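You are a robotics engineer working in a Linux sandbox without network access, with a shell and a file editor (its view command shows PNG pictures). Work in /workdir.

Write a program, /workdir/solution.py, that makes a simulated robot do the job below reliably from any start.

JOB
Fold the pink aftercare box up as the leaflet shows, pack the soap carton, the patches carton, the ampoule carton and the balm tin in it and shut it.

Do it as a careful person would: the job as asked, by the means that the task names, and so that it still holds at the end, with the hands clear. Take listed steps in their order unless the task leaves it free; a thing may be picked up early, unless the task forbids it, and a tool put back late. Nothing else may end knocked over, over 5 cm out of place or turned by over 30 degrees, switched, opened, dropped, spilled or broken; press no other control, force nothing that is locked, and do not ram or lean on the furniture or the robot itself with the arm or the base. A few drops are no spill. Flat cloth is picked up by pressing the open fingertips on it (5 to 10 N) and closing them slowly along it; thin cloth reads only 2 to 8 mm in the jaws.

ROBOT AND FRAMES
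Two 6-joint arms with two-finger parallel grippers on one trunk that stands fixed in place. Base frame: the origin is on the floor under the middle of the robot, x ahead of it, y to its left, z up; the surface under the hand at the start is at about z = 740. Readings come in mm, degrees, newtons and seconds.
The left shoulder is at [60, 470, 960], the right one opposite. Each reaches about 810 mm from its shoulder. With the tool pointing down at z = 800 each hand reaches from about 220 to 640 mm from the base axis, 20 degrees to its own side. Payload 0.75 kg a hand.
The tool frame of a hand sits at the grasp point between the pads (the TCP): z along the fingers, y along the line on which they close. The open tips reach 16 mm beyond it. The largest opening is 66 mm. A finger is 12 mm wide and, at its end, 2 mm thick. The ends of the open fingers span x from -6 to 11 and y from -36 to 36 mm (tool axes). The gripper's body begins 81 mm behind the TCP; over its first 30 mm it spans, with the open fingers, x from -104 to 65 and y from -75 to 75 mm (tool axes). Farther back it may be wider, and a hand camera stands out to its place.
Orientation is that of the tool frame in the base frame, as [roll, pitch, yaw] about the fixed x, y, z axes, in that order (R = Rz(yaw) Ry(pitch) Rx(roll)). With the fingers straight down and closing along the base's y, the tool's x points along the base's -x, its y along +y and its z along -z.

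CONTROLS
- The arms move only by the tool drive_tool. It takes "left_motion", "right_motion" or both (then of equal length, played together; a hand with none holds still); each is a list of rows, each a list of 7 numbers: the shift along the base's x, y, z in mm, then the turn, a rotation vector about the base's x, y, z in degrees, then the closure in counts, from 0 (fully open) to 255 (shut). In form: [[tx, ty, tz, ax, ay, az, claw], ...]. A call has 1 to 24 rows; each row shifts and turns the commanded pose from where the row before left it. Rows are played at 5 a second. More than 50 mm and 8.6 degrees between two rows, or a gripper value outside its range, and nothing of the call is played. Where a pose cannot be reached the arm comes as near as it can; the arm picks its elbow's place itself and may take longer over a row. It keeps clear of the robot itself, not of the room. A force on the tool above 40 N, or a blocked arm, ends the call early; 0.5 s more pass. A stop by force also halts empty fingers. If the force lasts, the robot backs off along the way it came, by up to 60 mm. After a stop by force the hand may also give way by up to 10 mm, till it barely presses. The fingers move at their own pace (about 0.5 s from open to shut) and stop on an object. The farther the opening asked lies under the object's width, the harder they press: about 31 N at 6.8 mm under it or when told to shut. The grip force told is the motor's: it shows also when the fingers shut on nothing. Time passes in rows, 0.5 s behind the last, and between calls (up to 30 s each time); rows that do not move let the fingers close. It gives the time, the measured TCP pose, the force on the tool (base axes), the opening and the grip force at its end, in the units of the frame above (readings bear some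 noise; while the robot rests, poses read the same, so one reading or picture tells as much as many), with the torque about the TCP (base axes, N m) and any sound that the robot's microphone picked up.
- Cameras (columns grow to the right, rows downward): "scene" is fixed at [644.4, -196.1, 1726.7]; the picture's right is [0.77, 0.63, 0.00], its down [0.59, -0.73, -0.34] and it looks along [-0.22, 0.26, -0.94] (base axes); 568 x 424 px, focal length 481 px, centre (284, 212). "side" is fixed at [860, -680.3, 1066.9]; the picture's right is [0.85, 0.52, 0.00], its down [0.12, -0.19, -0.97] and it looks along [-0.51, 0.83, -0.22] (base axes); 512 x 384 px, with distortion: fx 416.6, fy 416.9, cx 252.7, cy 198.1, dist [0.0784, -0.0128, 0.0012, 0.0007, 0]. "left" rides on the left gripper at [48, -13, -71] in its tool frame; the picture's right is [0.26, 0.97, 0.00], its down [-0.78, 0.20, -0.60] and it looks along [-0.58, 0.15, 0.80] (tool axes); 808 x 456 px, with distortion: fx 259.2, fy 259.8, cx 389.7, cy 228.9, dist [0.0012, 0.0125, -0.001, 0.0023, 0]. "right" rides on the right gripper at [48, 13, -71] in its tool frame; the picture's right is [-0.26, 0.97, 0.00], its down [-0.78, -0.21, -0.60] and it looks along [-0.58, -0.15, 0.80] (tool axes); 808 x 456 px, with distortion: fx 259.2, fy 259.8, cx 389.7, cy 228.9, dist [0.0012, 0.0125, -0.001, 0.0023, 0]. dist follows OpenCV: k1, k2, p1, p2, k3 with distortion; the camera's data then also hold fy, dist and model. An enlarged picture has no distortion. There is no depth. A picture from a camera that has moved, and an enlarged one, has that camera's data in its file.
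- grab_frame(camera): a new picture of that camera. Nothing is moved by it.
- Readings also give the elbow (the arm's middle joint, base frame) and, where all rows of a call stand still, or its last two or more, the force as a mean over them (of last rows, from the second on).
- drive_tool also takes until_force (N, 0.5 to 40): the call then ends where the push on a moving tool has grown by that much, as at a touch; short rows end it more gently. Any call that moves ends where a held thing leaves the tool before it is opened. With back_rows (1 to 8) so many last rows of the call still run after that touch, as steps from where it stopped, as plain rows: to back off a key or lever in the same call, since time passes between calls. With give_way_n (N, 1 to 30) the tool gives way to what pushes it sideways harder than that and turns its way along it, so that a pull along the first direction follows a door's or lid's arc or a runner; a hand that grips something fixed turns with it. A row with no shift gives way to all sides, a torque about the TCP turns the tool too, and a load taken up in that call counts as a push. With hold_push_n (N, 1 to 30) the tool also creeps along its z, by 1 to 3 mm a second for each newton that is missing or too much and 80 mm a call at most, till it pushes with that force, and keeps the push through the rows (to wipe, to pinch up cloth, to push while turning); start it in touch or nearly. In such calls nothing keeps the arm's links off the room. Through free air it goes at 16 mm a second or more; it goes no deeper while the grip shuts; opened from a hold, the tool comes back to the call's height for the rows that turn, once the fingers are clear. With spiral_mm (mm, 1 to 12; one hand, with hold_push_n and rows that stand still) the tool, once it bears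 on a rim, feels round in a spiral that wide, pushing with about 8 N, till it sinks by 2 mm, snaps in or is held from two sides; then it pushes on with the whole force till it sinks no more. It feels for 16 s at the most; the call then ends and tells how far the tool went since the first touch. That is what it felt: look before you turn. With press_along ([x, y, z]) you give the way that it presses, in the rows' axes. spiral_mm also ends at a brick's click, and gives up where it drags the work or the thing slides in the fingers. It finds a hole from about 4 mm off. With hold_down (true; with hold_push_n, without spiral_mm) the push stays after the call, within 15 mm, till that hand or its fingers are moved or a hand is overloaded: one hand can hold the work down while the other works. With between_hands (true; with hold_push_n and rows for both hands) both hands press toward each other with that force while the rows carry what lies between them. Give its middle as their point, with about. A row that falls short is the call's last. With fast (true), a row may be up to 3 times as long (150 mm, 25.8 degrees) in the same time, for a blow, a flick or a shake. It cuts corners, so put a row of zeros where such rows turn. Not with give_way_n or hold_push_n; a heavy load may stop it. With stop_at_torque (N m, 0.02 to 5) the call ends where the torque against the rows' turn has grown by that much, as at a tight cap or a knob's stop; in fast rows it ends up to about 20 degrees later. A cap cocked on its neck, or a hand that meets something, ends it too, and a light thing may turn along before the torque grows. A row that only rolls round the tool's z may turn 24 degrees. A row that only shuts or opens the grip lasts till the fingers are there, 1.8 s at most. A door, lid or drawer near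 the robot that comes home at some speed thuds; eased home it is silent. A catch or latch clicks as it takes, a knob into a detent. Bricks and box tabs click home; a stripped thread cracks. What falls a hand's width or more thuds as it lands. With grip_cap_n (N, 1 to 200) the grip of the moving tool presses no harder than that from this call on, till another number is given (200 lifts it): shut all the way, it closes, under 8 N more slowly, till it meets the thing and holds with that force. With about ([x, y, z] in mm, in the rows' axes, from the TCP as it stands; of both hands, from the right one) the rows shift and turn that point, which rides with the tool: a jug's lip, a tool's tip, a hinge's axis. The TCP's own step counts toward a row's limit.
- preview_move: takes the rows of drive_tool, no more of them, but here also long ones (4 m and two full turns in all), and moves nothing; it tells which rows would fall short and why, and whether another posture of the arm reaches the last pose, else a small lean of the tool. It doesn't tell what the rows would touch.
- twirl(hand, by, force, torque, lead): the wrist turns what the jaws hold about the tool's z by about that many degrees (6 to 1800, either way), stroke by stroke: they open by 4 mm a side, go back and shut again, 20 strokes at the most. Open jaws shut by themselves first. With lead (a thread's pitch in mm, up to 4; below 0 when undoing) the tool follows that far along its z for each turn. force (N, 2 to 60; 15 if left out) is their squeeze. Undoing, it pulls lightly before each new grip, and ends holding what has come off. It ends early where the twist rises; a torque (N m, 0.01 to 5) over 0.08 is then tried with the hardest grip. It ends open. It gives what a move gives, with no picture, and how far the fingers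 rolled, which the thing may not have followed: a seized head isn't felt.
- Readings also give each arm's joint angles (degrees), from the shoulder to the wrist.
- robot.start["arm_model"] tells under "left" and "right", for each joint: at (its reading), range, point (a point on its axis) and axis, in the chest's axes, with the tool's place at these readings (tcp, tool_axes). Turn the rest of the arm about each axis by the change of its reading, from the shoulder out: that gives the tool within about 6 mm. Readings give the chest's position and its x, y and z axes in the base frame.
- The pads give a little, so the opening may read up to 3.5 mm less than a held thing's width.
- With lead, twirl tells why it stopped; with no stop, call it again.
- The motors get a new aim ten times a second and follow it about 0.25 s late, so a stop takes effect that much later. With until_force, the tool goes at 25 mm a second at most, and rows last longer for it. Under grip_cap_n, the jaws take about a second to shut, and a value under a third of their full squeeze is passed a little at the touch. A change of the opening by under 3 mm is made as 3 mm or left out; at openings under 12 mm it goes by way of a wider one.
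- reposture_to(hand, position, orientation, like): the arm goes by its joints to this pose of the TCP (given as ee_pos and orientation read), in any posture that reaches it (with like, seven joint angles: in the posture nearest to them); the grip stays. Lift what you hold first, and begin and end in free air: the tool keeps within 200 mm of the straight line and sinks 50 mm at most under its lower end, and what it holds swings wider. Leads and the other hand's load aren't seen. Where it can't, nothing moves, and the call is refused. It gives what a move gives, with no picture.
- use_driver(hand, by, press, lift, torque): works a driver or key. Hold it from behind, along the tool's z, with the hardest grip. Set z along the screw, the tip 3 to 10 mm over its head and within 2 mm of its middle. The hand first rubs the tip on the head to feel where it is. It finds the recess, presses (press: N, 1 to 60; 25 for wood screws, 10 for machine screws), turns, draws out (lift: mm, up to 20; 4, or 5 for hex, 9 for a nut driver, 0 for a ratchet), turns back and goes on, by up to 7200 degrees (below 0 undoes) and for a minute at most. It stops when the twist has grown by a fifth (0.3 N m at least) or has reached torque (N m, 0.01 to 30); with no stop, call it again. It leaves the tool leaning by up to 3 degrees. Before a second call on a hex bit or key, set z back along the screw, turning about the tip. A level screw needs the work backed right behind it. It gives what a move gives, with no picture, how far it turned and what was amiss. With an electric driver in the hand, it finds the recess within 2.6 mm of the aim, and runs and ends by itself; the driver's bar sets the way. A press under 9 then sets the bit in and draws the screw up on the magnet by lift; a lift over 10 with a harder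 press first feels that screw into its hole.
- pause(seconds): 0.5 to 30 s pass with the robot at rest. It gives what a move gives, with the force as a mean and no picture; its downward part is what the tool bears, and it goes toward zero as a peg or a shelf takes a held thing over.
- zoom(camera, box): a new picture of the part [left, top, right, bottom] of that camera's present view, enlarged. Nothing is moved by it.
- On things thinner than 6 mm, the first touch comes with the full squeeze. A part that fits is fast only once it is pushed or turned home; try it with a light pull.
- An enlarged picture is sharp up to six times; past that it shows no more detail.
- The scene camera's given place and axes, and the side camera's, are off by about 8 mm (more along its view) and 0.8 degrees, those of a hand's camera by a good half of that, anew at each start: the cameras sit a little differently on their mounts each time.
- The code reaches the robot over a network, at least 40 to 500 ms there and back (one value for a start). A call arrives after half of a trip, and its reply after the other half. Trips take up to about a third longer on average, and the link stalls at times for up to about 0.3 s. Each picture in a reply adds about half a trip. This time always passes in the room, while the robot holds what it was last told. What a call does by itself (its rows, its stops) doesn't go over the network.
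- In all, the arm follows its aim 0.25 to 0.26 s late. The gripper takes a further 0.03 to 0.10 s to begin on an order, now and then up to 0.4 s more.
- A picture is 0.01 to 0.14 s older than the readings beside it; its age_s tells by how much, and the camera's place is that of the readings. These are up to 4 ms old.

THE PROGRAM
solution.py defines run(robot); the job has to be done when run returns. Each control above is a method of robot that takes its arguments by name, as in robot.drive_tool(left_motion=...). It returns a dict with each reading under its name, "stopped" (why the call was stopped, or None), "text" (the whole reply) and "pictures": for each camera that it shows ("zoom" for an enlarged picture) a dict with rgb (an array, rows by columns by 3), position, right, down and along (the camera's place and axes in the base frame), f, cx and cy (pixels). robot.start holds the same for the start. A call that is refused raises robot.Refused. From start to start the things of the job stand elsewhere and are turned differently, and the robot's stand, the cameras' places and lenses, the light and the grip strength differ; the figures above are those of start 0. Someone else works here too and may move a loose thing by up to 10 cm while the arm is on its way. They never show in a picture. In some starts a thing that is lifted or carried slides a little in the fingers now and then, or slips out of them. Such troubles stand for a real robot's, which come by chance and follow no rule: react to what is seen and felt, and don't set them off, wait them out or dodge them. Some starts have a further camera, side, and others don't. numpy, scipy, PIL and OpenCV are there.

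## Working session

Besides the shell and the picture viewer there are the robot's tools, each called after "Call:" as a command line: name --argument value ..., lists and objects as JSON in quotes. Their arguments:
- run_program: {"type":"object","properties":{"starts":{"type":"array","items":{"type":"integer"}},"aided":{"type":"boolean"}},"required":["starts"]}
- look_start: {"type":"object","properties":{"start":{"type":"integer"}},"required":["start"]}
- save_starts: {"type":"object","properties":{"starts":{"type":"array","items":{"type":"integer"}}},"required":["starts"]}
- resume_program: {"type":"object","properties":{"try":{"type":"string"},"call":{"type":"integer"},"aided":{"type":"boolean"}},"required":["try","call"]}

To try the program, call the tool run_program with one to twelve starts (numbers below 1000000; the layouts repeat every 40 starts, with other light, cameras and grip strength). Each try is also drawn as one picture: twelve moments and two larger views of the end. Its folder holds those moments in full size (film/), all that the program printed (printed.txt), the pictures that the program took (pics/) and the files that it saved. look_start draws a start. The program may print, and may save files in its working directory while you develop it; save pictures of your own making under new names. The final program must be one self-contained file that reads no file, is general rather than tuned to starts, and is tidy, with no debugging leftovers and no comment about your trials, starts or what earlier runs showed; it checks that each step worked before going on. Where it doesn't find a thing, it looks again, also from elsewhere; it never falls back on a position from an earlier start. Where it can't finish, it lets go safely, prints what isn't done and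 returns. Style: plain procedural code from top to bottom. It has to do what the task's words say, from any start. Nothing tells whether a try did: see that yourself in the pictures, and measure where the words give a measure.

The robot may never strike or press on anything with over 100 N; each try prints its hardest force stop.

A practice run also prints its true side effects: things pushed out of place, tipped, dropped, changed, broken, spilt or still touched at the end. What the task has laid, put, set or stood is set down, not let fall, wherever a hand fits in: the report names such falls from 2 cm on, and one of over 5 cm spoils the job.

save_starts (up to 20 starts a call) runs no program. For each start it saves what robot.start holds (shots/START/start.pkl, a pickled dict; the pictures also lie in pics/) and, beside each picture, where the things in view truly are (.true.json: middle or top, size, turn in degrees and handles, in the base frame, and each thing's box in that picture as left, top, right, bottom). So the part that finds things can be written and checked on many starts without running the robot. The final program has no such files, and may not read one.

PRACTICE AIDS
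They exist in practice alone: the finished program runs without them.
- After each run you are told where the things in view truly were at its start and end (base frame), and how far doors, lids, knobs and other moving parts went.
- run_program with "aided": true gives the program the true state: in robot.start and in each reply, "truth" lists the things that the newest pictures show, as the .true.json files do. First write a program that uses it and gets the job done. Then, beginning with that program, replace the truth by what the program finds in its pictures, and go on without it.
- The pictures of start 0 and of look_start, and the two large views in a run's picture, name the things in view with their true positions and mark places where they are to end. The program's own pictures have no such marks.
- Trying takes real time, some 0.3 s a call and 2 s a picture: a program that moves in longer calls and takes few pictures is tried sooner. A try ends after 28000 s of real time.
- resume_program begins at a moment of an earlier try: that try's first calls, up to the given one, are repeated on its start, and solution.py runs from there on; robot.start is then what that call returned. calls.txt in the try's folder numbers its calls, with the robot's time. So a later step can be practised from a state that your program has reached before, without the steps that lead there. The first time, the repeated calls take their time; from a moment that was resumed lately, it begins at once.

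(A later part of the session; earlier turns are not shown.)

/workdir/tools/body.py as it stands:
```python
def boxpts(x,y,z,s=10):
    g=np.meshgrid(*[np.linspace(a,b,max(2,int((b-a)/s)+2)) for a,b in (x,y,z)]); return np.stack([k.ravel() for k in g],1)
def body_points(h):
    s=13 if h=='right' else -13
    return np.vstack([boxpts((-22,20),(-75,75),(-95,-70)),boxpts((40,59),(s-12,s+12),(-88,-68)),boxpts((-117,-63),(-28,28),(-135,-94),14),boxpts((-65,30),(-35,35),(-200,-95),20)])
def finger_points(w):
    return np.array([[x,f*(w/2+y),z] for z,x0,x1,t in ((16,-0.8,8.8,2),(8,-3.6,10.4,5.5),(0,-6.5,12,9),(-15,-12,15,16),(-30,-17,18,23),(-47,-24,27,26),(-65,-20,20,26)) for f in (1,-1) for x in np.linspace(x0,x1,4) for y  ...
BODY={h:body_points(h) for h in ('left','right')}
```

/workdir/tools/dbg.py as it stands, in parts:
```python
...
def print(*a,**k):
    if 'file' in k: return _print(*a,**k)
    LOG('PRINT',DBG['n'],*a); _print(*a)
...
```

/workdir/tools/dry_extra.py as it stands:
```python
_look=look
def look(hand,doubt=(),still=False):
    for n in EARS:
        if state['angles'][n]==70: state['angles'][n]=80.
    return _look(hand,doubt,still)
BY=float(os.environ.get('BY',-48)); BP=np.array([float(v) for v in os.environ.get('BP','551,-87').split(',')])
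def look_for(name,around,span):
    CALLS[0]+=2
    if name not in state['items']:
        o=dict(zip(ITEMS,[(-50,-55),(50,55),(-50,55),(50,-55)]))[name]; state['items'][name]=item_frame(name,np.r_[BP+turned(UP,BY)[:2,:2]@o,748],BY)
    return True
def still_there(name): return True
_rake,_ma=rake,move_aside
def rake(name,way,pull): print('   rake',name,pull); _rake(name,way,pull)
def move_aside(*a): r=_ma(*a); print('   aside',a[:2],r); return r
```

```bash
cd /workdir; sed -n '/^STEP 1/,$p' runs/057_start22/log.txt | grep -E '~|bend_panel' | cut -c1-130 | head -40
```

```text
   ~ catch_edge 81 ls52 [369.0, 164.0, -38.0, 0.0]
   ~ bend_panel 95 ls76 [370.0, 163.0, -38.0, 0.0]
   bend_panel 97 left side 13.9 102.9 ->  
   ~ bend_panel 109 ls118 [371.0, 162.0, -38.0, 0.0]
   bend_panel 111 left side 21.0 117.0 ->  
   ~ bend_panel 122 ls142 lbe-17 lfe-17 [372.0, 161.0, -38.0, 0.0]
   bend_panel 124 left side 39.5 149.7 ->  
   ~ bend_panel 135 ls145 lbe-24 lfe-24 [375.0, 158.0, -38.0, 0.0]
   bend_panel 137 left side 52.2 149.7 ->  
   ~ catch_edge 162 rs55 ls86 lfe-9 [376.0, 160.0, -37.0, 0.0]
   ~ bend_panel 176 rs85 ls86 lfe-9 [380.0, 161.0, -38.0, 0.0]
   bend_panel 178 right side 14.7 104.4 ->  
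   ~ bend_panel 190 rs126 ls86 lfe-9 lbe-9 [380.0, 161.0, -38.0, 0.0]
   bend_panel 192 right side 23.1 121.1 ->  
   ~ bend_panel 204 rs145 rfe-25 rbe-25 ls86 lfe-9 lbe-9 [379.0, 162.0, -38.0, 0.0]
   bend_panel 207 right side 44.1 149.7 ->  
   ~ fold_ear 235 rfe140 rs81 lbe-9 ls86 rbe-11 [372.0, 99.0, -33.0, 0.0]
   ~ fold_ear 246 lfe74 ls92 lbe-9 rfe81 rbe-11 rs81 [378.0, 117.0, -43.0, 0.0]
   ~ fold_ear 254 lfe137 ls82 lbe-9 rfe81 rbe-10 rs81 [378.0, 114.0, -42.0, 0.0]
   ~ catch_edge 306 iw39 wt17 rfe81 lfe80 rs81 ls82 rbe-10 lbe-9 [379.0, 102.0, -33.0, 0.0]
   ~ rais 321 iw31 lbe-10 wt17 ls78 fw69 rfe84 lfe84 rs80 [385.0, 98.0, -33.0, 0.0]
   ~ rais 323 iw31 lbe-10 wt17 ls78 fw87 rfe89 lfe89 rs80 [385.0, 98.0, -33.0, 0.0]
   ~ rais 325 iw38 lbe-10 wt26 ls78 fw93 rfe107 lfe105 rs80 [385.0, 98.0, -33.0, 0.0]
   ~ rais 327 iw39 lbe-10 wt37 ls79 fw93 rfe108 lfe106 rs80 [385.0, 98.0, -33.0, 0.0]
   ~ raise_front 332 iw40 lbe-10 wt49 ls82 fw93 rfe111 lfe111 rs82 [386.0, 99.0, -33.0, 0.0]
   ~ roll 339 iw21 lbe-10 wt25 ls83 fw53 rfe82 lfe82 [386.0, 99.0, -33.0, 0.0]
   ~ roll 341 iw22 wt27 lbe-10 ls82 fw68 rfe85 lfe85 [386.0, 99.0, -33.0, 0.0]
   ~ roll 343 wt35 iw27 lbe-10 fw75 ls82 rfe87 lfe87 [386.0, 99.0, -33.0, 0.0]
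   ~ roll 345 wt44 iw33 lbe-10 fw82 ls82 rfe88 lfe88 rs81 [386.0, 99.0, -33.0, 0.0]
   ~ roll 347 wt50 iw42 fw87 lbe-10 rfe92 ls82 lfe92 rs82 [386.0, 99.0, -33.0, 0.0]
   ~ roll 349 wt59 iw55 fw91 lbe-10 rfe95 ls85 lfe95 rs85 [386.0, 99.0, -33.0, 0.0]
   ~ roll 351 wt70 iw60 fw91 lbe-10 rfe94 ls87 lfe94 rs87 [386.0, 99.0, -33.0, 0.0]
   ~ roll 353 iw66 wt76 fw88 rfe89 lbe-10 ls88 lfe89 rs88 [386.0, 99.0, -33.0, 0.0]
   ~ roll 355 iw75 fw88 wt78 rfe89 lbe-10 ls88 lfe89 rs88 [386.0, 99.0, -33.0, 0.0]
   ~ roll 357 iw86 fw89 wt80 rfe90 lbe-10 ls88 lfe90 rs88 [386.0, 99.0, -33.0, 0.0]
   ~ wrap 359 iw94 fw89 wt76 rfe90 lbe-10 ls88 lfe90 rs88 [386.0, 99.0, -33.0, 0.0]
   ~ press_tabs_home 365 iw106 fw90 wt70 rfe90 lfe90 ls88 rs88 lbe-10 rbe-10 [388.0, 98.0, -33.0, 0.0]
   ~ press_tabs_home 368 iw106 fw90 wt70 rfe90 lfe90 ls88 rs88 lbe-10 rbe-10 [388.0, 99.0, -33.0, 0.0]
   ~ press_tabs_home 371 iw105 fw90 wt71 rfe90 lfe90 ls88 rs88 lbe-10 rbe-10 [387.0, 102.0, -31.0, 0.0]
   ~ front_d 378 wt70 ls88 lbe-10 fw90 iw106 rfe90 lfe90 rs88 [387.0, 101.0, -31.0, 0.0]
```

```bash
cd /workdir && for s in 4 7 8 9 12 13; do echo == $s; grep -E ' pin ' runs/059_start$s/trace.txt | cut -c1-130 | head -6; done; grep -E 'STEP|offsets' runs/059_start*/log.txt | grep -E 'offsets|STEP 4' | cut -c1-140; cat tools/dry.py | head -90
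```

```text
== 4
225 pin  l [-8.6, 44.3, 13.4] off [-3.5, -0.7, -3.0] F [2.0, 1.0, 2.0] w 35.9/0 g 0.1
226 pin  l [-11.6, 43.7, 3.8] off [-6.3, -1.3, -0.7] F [-3.0, 1.0, 26.0] w 0.0/0 g 10.0
281 pin  l [-47.3, 50.0, 13.7] off [-2.3, 0.0, -2.8] F [0.0, 0.0, 2.0] w 35.9/0 g 0.1
282 pin  l [-50.5, 49.2, 3.4] off [-5.3, -0.8, -1.1] F [-4.0, 0.0, 27.0] w 0.0/0 g 11.4
319 pin  l [-47.5, 49.0, 12.7] off [-2.3, -1.0, -3.8] F [0.0, -1.0, 1.0] w 38.9/0 g 0.0
320 pin  l [-50.9, 47.6, 4.2] off [-5.5, -2.4, -0.3] F [-5.0, 0.0, 28.0] w 0.0/0 g 25.5
== 7
234 pin  l [-6.3, 49.0, 11.4] off [-1.1, 4.0, -5.1] F [-0.0, -1.0, 2.0] w 22.1/0 g 0.0
235 pin  l [-6.4, 49.1, 3.6] off [-1.3, 4.1, -0.8] F [-1.0, -0.0, 28.0] w 0.0/0 g 13.0
277 pin  l [-48.5, 54.9, 10.7] off [-3.3, 4.8, -5.7] F [0.0, 0.0, 2.0] w 39.1/0 g 0.0
278 pin STOP l [-51.6, 53.9, 4.7] off [-6.2, 4.0, 0.2] F [1.0, 1.0, 2.0] w 3.6/0 g 0.0
294 pin  l [-47.5, 52.6, 14.2] off [-2.4, 2.5, -2.3] F [2.0, 1.0, 3.0] w 39.1/0 g 0.0
295 pin  l [-52.8, 51.3, 3.6] off [-7.4, 1.3, -0.8] F [-7.0, 1.0, 29.0] w 0.0/0 g 18.9
== 8
215 pin  l [-8.0, 43.8, 16.9] off [-2.9, -1.2, 0.4] F [1.0, 1.0, 2.0] w 25.9/0 g 0.1
216 pin  l [-8.9, 43.6, 3.7] off [-3.7, -1.4, -0.7] F [-2.0, 0.0, 25.0] w 0.0/0 g 17.1
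270 pin  l [-46.8, 49.5, 14.5] off [-1.7, -0.4, -2.0] F [1.0, 0.0, 1.0] w 27.7/0 g 0.1
271 pin  l [-47.0, 48.4, 3.8] off [-1.9, -1.6, -0.6] F [1.0, -1.0, 20.0] w 0.0/0 g 15.1
314 pin  l [-49.6, 51.3, 13.3] off [-4.5, 1.3, -3.1] F [-0.0, -1.0, 1.0] w 32.9/0 g 0.0
315 pin  l [-49.4, 51.9, 4.1] off [-4.2, 1.8, -0.4] F [-5.0, 0.0, 27.0] w 0.0/0 g 13.5
== 9
229 pin  l [-11.4, 44.9, 11.8] off [-6.2, -0.1, -4.6] F [-1.0, 0.0, 3.0] w 36.1/0 g 0.0
230 pin  l [-11.7, 42.6, 3.9] off [-6.4, -2.4, -0.5] F [-8.0, 1.0, 30.0] w 0.0/0 g 25.4
296 pin  l [-48.5, 47.9, 15.5] off [-3.4, -2.0, -1.0] F [1.0, -0.0, 3.0] w 36.1/0 g 0.2
297 pin  l [-51.9, 47.2, 3.8] off [-6.6, -2.7, -0.7] F [-3.0, 1.0, 31.0] w 0.0/0 g 5.1
335 pin  l [-46.8, 48.7, 12.4] off [-1.8, -1.3, -4.1] F [0.0, 1.0, 1.0] w 29.6/0 g 0.0
336 pin  l [-48.4, 47.5, 4.4] off [-3.4, -2.5, -0.1] F [-1.0, -1.0, 26.0] w 0.0/0 g 0.1
== 12
252 pin  l [-8.1, 44.4, 15.8] off [-3.0, -0.6, -0.6] F [1.0, 0.0, 2.0] w 29.6/0 g 0.0
253 pin  l [-9.5, 43.7, 4.7] off [-4.3, -1.4, 0.3] F [-2.0, -0.0, 24.0] w 0.0/0 g 0.9
295 pin  l [-47.3, 50.2, 14.9] off [-2.2, 0.1, -1.5] F [1.0, -0.0, 2.0] w 35.8/0 g 0.1
296 pin  l [-49.7, 50.1, 4.1] off [-4.5, 0.1, -0.3] F [-3.0, -1.0, 26.0] w 0.0/0 g 25.4
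334 pin  l [-47.8, 47.5, 14.5] off [-2.7, -2.5, -1.9] F [1.0, 0.0, 1.0] w 33.6/0 g 0.0
335 pin  l [-50.8, 46.5, 4.5] off [-5.6, -3.5, 0.1] F [-1.0, 0.0, 29.0] w 0.0/0 g 12.4
== 13
201 pin  l [-9.1, 45.0, 14.7] off [-4.0, 0.0, -1.8] F [1.0, 0.0, 2.0] w 39.4/0 g 0.2
202 pin  l [-12.1, 43.7, 4.2] off [-6.8, -1.3, -0.2] F [-5.0, 1.0, 26.0] w 0.0/0 g 19.7
257 pin  l [-47.2, 51.2, 14.3] off [-2.1, 1.2, -2.2] F [1.0, 0.0, 3.0] w 36.3/0 g 0.1
258 pin  l [-50.4, 50.7, 4.3] off [-5.2, 0.7, -0.1] F [-3.0, 1.0, 30.0] w 0.0/0 g 7.4
297 pin  l [-46.9, 49.3, 14.6] off [-1.8, -0.7, -1.8] F [1.0, -1.0, 2.0] w 30.0/0 g 0.1
298 pin  l [-48.9, 49.0, 4.9] off [-3.7, -1.1, 0.5] F [-3.0, 0.0, 29.0] w 0.0/0 g 14.4
runs/059_start12/log.txt:  offsets [-0.2, -0.2, 0.5, 2.5, -2.8, 1.5, -0.4, -0.0, 0.2, -0.6, 0.6, 1.4]
runs/059_start12/log.txt:STEP 4 roll the front wall in call 278 t 544
runs/059_start13/log.txt:  offsets [0.1, -0.1, 0.3, 0.1, -2.2, -2.7, -0.6, -0.3, 0.3, 1.1, -0.2, -1.1]
runs/059_start13/log.txt:STEP 4 roll the front wall in call 227 t 451
runs/059_start4/log.txt:  offsets [0.1, 0.2, -0.1, -1.3, 1.1, 2.4, 0.4, -0.0, 0.1, -0.2, 0.3, 1.2]
runs/059_start4/log.txt:STEP 4 roll the front wall in call 251 t 487
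runs/059_start7/log.txt:  offsets [-0.2, 0.0, 0.0, 1.6, 0.2, -3.8, -0.9, 0.1, -0.0, 1.4, 1.8, -0.5]
runs/059_start7/log.txt:STEP 4 roll the front wall in call 260 t 500
runs/059_start8/log.txt:  offsets [0.0, -0.3, 0.3, 4.3, 3.1, 2.1, 0.9, -0.2, 0.3, -0.1, -0.4, 0.2]
runs/059_start8/log.txt:STEP 4 roll the front wall in call 241 t 513
runs/059_start9/log.txt:  offsets [0.1, -0.0, 0.3, -1.9, 1.4, 0.8, 1.0, 0.5, -0.4, -1.4, -0.7, 1.7]
runs/059_start9/log.txt:STEP 4 roll the front wall in call 255 t 487
# dry run of the program: reach, wrist pitch, clearances. usage: dry.py [x y yaw] [noise]
import sys,glob,os,pickle,numpy as np
from scipy.spatial.distance import cdist
os.chdir('/tmp')
for f_ in sorted(glob.glob('/workdir/prog/[a-z]_*.py')): exec(open(f_).read())
exec(open('/workdir/tools/body.py').read())
A_=[float(a) for a in sys.argv[1:]]; START=A_[:3] or (338,89,-21); NOISE=A_[3] if len(A_)>3 else 0; rng=np.random.default_rng(int(A_[4]) if len(A_)>4 else 0)
cur={}; worst={}; LIM=dict(pitch=12,elbow=20,table=12,plat=15,lim=8,hands=22,body=8,fly=10); where=['']
def box_points():
    fr=panel_frames(state['angles']); return np.vstack([placed(fr,EDGE_PANEL,EDGE_PLACE),placed(fr,FACE_PANEL,FACE_PLACE)])@state['box'][0].T+state['box'][1]
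def check(h,q,w,flying):
    p,R,J,P=chain(arms[h]['model'],q); b=BODY[h]@R.T+p; f=finger_points(w)@R.T+p; arm=np.linspace(P[2],P[4],12); a=np.vstack([b,f]); cur[h]=(a,arm); rg=arms[h]['model']['range']
    m={'pitch':abs(np.degrees(q[4])),'elbow':np.degrees(q[2]),'table':b[:,2].min()-740,'plat':np.hypot(np.maximum(a[:,0]-190,0),np.maximum(a[:,2]-833,0)).min(),'lim':np.degrees(np.minimum(q-rg[:,0],rg[:,1]-q).min())}; jl=np.minimum(q-rg[:,0],rg[:,1]-q).argmin()
    if 'box' in state:
        B=box_points()[::2]; m['body']=cdist(b[::2],B).min()
        if flying: m['fly']=cdist(f,B).min()
    o=cur.get('left' if h=='right' else 'right')
    if o: m['hands']=min(cdist(a[::2],o[0][::2]).min(),cdist(a,o[1]).min()-30,cdist(arm,o[0]).min()-30,cdist(arm,o[1]).min()-60)
    for k,v in m.items():
        if v<LIM[k]: key=(where[0],h[0],k+str(jl)*(k=='lim')); worst[key]=min(worst.get(key,1e9),round(v))
_cf=commands_for
def commands_for(hand,path,speed,rows=None):
    names=[]; f=sys._getframe(1)
    while f and f.f_code.co_name!='<module>': names.append(f.f_code.co_name); f=f.f_back
    where[0]='<'.join([n for n in names if n[0]!='<' and n not in('go','attempt')][:3]); q=arms[hand]['q']; w=arms[hand]['aim'].width
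    out=_cf(hand,path,speed,rows); M=arms[hand]['model']
    for p,R,c in out[::-1][::2][::-1]:
        q=solve_joints(M,p,R,q)[0]; check(hand,q,max(66*(1-c/255),path[-1].width if path[-1].squeeze else 0),'travel' in names)
    return out
SAG*=0; YIELD*=0; FRICTION*=0; CALLS=[0]
class Fake:
    start=pickle.load(open('/workdir/shots/5/start.pkl','rb')); Refused=KeyError
    def drive_tool(s,**k): CALLS[0]+=1; return {**s.start,'stopped':None,'text':''}
    reposture_to=pause=drive_tool
def read_joints(hand): return arms[hand]['q'] if 'q' in arms[hand] else posture(hand,Pose(*arms[hand]['sent'],0,0,0))[0]
_reading=reading
def reading(hand,name): return arms[hand].get('aim',Pose(0,0,66,0,0)).width if name=='gripper_width' else 10 if name=='grip_force' else _reading(hand,name)
PIC=dict(rgb=np.full((456,808,3),200,np.uint8),f=259.2,fy=259.8,cx=389.7,cy=228.9,dist=[0,0,0,0,0]); Fake.grab_frame=lambda s,camera:{'pictures':{camera:PIC}}
def fit_mount(hand,view): return True
def find_steps(image,valid,pixels,normals,reach): return np.zeros(len(pixels)),np.full(len(pixels),.5)
def true_joints(hand): return arms[hand]['q']
LOOKS=os.environ.get('LOOKS')
def look(hand,doubt=(),still=False):
    CALLS[0]+=2; doubt={k:1 for g in doubt for k in g}
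    if 'seen' not in state: state.update(seen=1,box=flat_frame(*START))
    if LOOKS and state['calibrated']:
        v=hand_view(hand); o=cur.get('left' if hand=='right' else 'right')
        if o:
            px,ins=to_pixels(v,(o[0]-v['t'])@v['R']); m=np.zeros(v['open'].shape,np.uint8)
            for p,d in zip(px[ins],np.linalg.norm(o[0]-v['t'],axis=1)[ins]): cv2.circle(m,(int(p[0]),int(p[1])),int(259*9/d)+1,1,-1)
            hide(v,m)
        A=state['angles']; fit=fit_box(v,state['box'],A,{n:2.0 if abs(A[n])>3 else 0.7 for n in A}|dict.fromkeys(doubt or {},6.0),(3.,1.)); f=sys._getframe(1)
        while f.f_code.co_name in('approach','<genexpr>','<lambda>','look'): f=f.f_back
        sp=np.sqrt(np.diag(fit['covariance'])) if fit['found'] else np.zeros(6)
        print('   look',f.f_code.co_name,hand[0],fit['found'],sp.round(1).tolist(),' '.join(f"{n}:{fit['spread'][n]:.1f}" for n in doubt or {}))
    return True
if os.path.exists('/workdir/tools/dry_extra.py'): exec(open('/workdir/tools/dry_extra.py').read())
start_up(Fake())
for name,step in STEPS:
    try: step()
    except Trouble as e: print('TROUBLE',name,where[0],e); break
    if worst: print(name,CALLS[0],' | '.join(f'{k[0]} {k[1]} {k[2]}={v}' for k,v in worst.items()))
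    worst.clear()
print('calls',CALLS[0])
```

```bash
cd /workdir && cat > tools/forces.py <<'EOF'
# usage: forces.py 'runs/059*' -> per function/hand: largest force read, and z offset in free air
import sys,glob,re,numpy as np,collections
D=collections.defaultdict(list)
for f in glob.glob(sys.argv[1]+'/trace.txt'):
    for l in open(f):
        w=l.split()
        for m in re.finditer(r' ([lr]) \[(.*?)\] off \[(.*?)\] F \[(.*?)\]',l):
            F=np.array(eval(m.group(4))); D[w[1],m.group(1)].append((np.linalg.norm(F),f.split('/')[1][4:],w[0]))
for k,v in sorted(D.items()):
    v.sort(reverse=True)
    if v[0][0]>float(sys.argv[2]) : print(k,len(v),' '.join(f'{a:.0f}({b[5:]}:{c})' for a,b,c in v[:5]))
EOF
python3 tools/forces.py 'runs/059*' 25; grep -E 'level_tilt|catch_edge' runs/059_start7/trace.txt | cut -c1-130 | head -14; cat tools/dry_extra.py | head -40
```

```text
('bend_panel', 'l') 258 36(9:90) 36(9:202) 36(9:203) 35(7:78) 35(8:187)
('catch_edge', 'l') 110 34(4:63) 33(12:75) 30(7:63) 29(12:76) 29(13:63)
('fold_ear', 'l') 12 32(9:247) 30(9:236) 30(13:219) 28(13:208) 28(7:241)
('level_tilt', 'l') 90 26(8:72) 23(4:61) 21(9:261) 21(13:61) 21(7:61)
('look', 'l') 304 33(13:331) 32(13:338) 31(9:232) 31(9:299) 31(9:243)
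('pin', 'l') 48 32(13:329) 32(4:344) 31(9:361) 31(9:297) 31(9:230)
('raise_front', 'l') 6 31(7:302) 29(9:304) 28(13:265) 26(4:289) 24(12:303)
('roll_front', 'r') 91 39(4:305) 36(4:304) 33(7:318) 32(12:320) 32(8:297)
60 level_tilt  l [-112.9, 34.2, 11.8] off [-2.0, -0.8, -0.3] F [1.0, 0.0, 2.0] w 62.6/63 g 0.1
61 level_tilt  l [-113.3, 34.7, 4.2] off [-2.6, -0.2, 0.1] F [-2.0, -2.0, 21.0] w 62.4/63 g 0.1
62 level_tilt  l [-114.6, 35.0, 3.5] off [-3.8, 0.0, -0.4] F [6.0, -1.0, 5.0] w 62.4/63 g 0.0
63 catch_edge  l [-113.9, 34.7, 0.9] off [-3.0, -0.3, -0.1] F [-9.0, -1.0, 29.0] w 62.2/63 g 0.0
64 catch_edge  l [-109.6, 34.9, 2.8] off [-1.6, -0.1, -0.0] F [-9.0, -1.0, 27.0] w 53.8/57 g 6.9
65 catch_edge  l [-100.9, 34.3, 22.3] off [-3.3, -0.7, -0.3] F [-7.0, -1.0, 20.0] w 48.0/54 g 6.4
66 catch_edge  l [-101.1, 34.3, 22.2] off [-3.4, -0.7, -0.4] F [-3.0, -0.0, 22.0] w 48.0/54 g 7.5 r [224.0, -386.9, 245.2] off [-1
130 level_tilt  l [108.2, 3.3, 9.2] off [-2.7, 3.2, -2.9] F [2.0, -0.0, 2.0] w 62.6/63 g 0.0
131 level_tilt  l [107.7, 3.8, 4.2] off [-2.9, 3.7, 0.1] F [-3.0, 0.0, 20.0] w 63.1/63 g 1.0
132 level_tilt  l [110.2, 3.6, 4.2] off [-0.4, 3.6, 0.2] F [-14.0, 3.0, 15.0] w 61.2/63 g 0.0
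133 catch_edge  l [110.0, 3.3, 1.5] off [-0.7, 3.4, 0.1] F [8.0, -1.0, 20.0] w 61.9/63 g 0.1
134 catch_edge  l [108.5, 3.2, 3.4] off [0.7, 3.3, 0.3] F [8.0, -1.0, 17.0] w 58.8/57 g 5.9
135 catch_edge  l [87.2, 2.9, 13.4] off [-9.9, 2.9, -8.7] F [2.0, -0.0, 6.0] w 26.4/54 g 0.1
141 level_tilt  l [106.4, 5.7, 8.5] off [-4.2, 5.6, -3.6] F [-8.0, 2.0, 2.0] w 62.9/63 g 0.0
_look=look
def look(hand,doubt=(),still=False):
    for n in EARS:
        if state['angles'][n]==70: state['angles'][n]=80.
    return _look(hand,doubt,still)
BY=float(os.environ.get('BY',-48)); BP=np.array([float(v) for v in os.environ.get('BP','551,-87').split(',')])
def look_for(name,around,span):
    CALLS[0]+=2
    if name not in state['items']:
        o=dict(zip(ITEMS,[(-50,-55),(50,55),(-50,55),(50,-55)]))[name]; state['items'][name]=item_frame(name,np.r_[BP+turned(UP,BY)[:2,:2]@o,748],BY)
    return True
def still_there(name): return True
_rake,_ma=rake,move_aside
def rake(name,way,pull): print('   rake',name,pull); _rake(name,way,pull)
def move_aside(*a): r=_ma(*a); print('   aside',a[:2],r); return r
```

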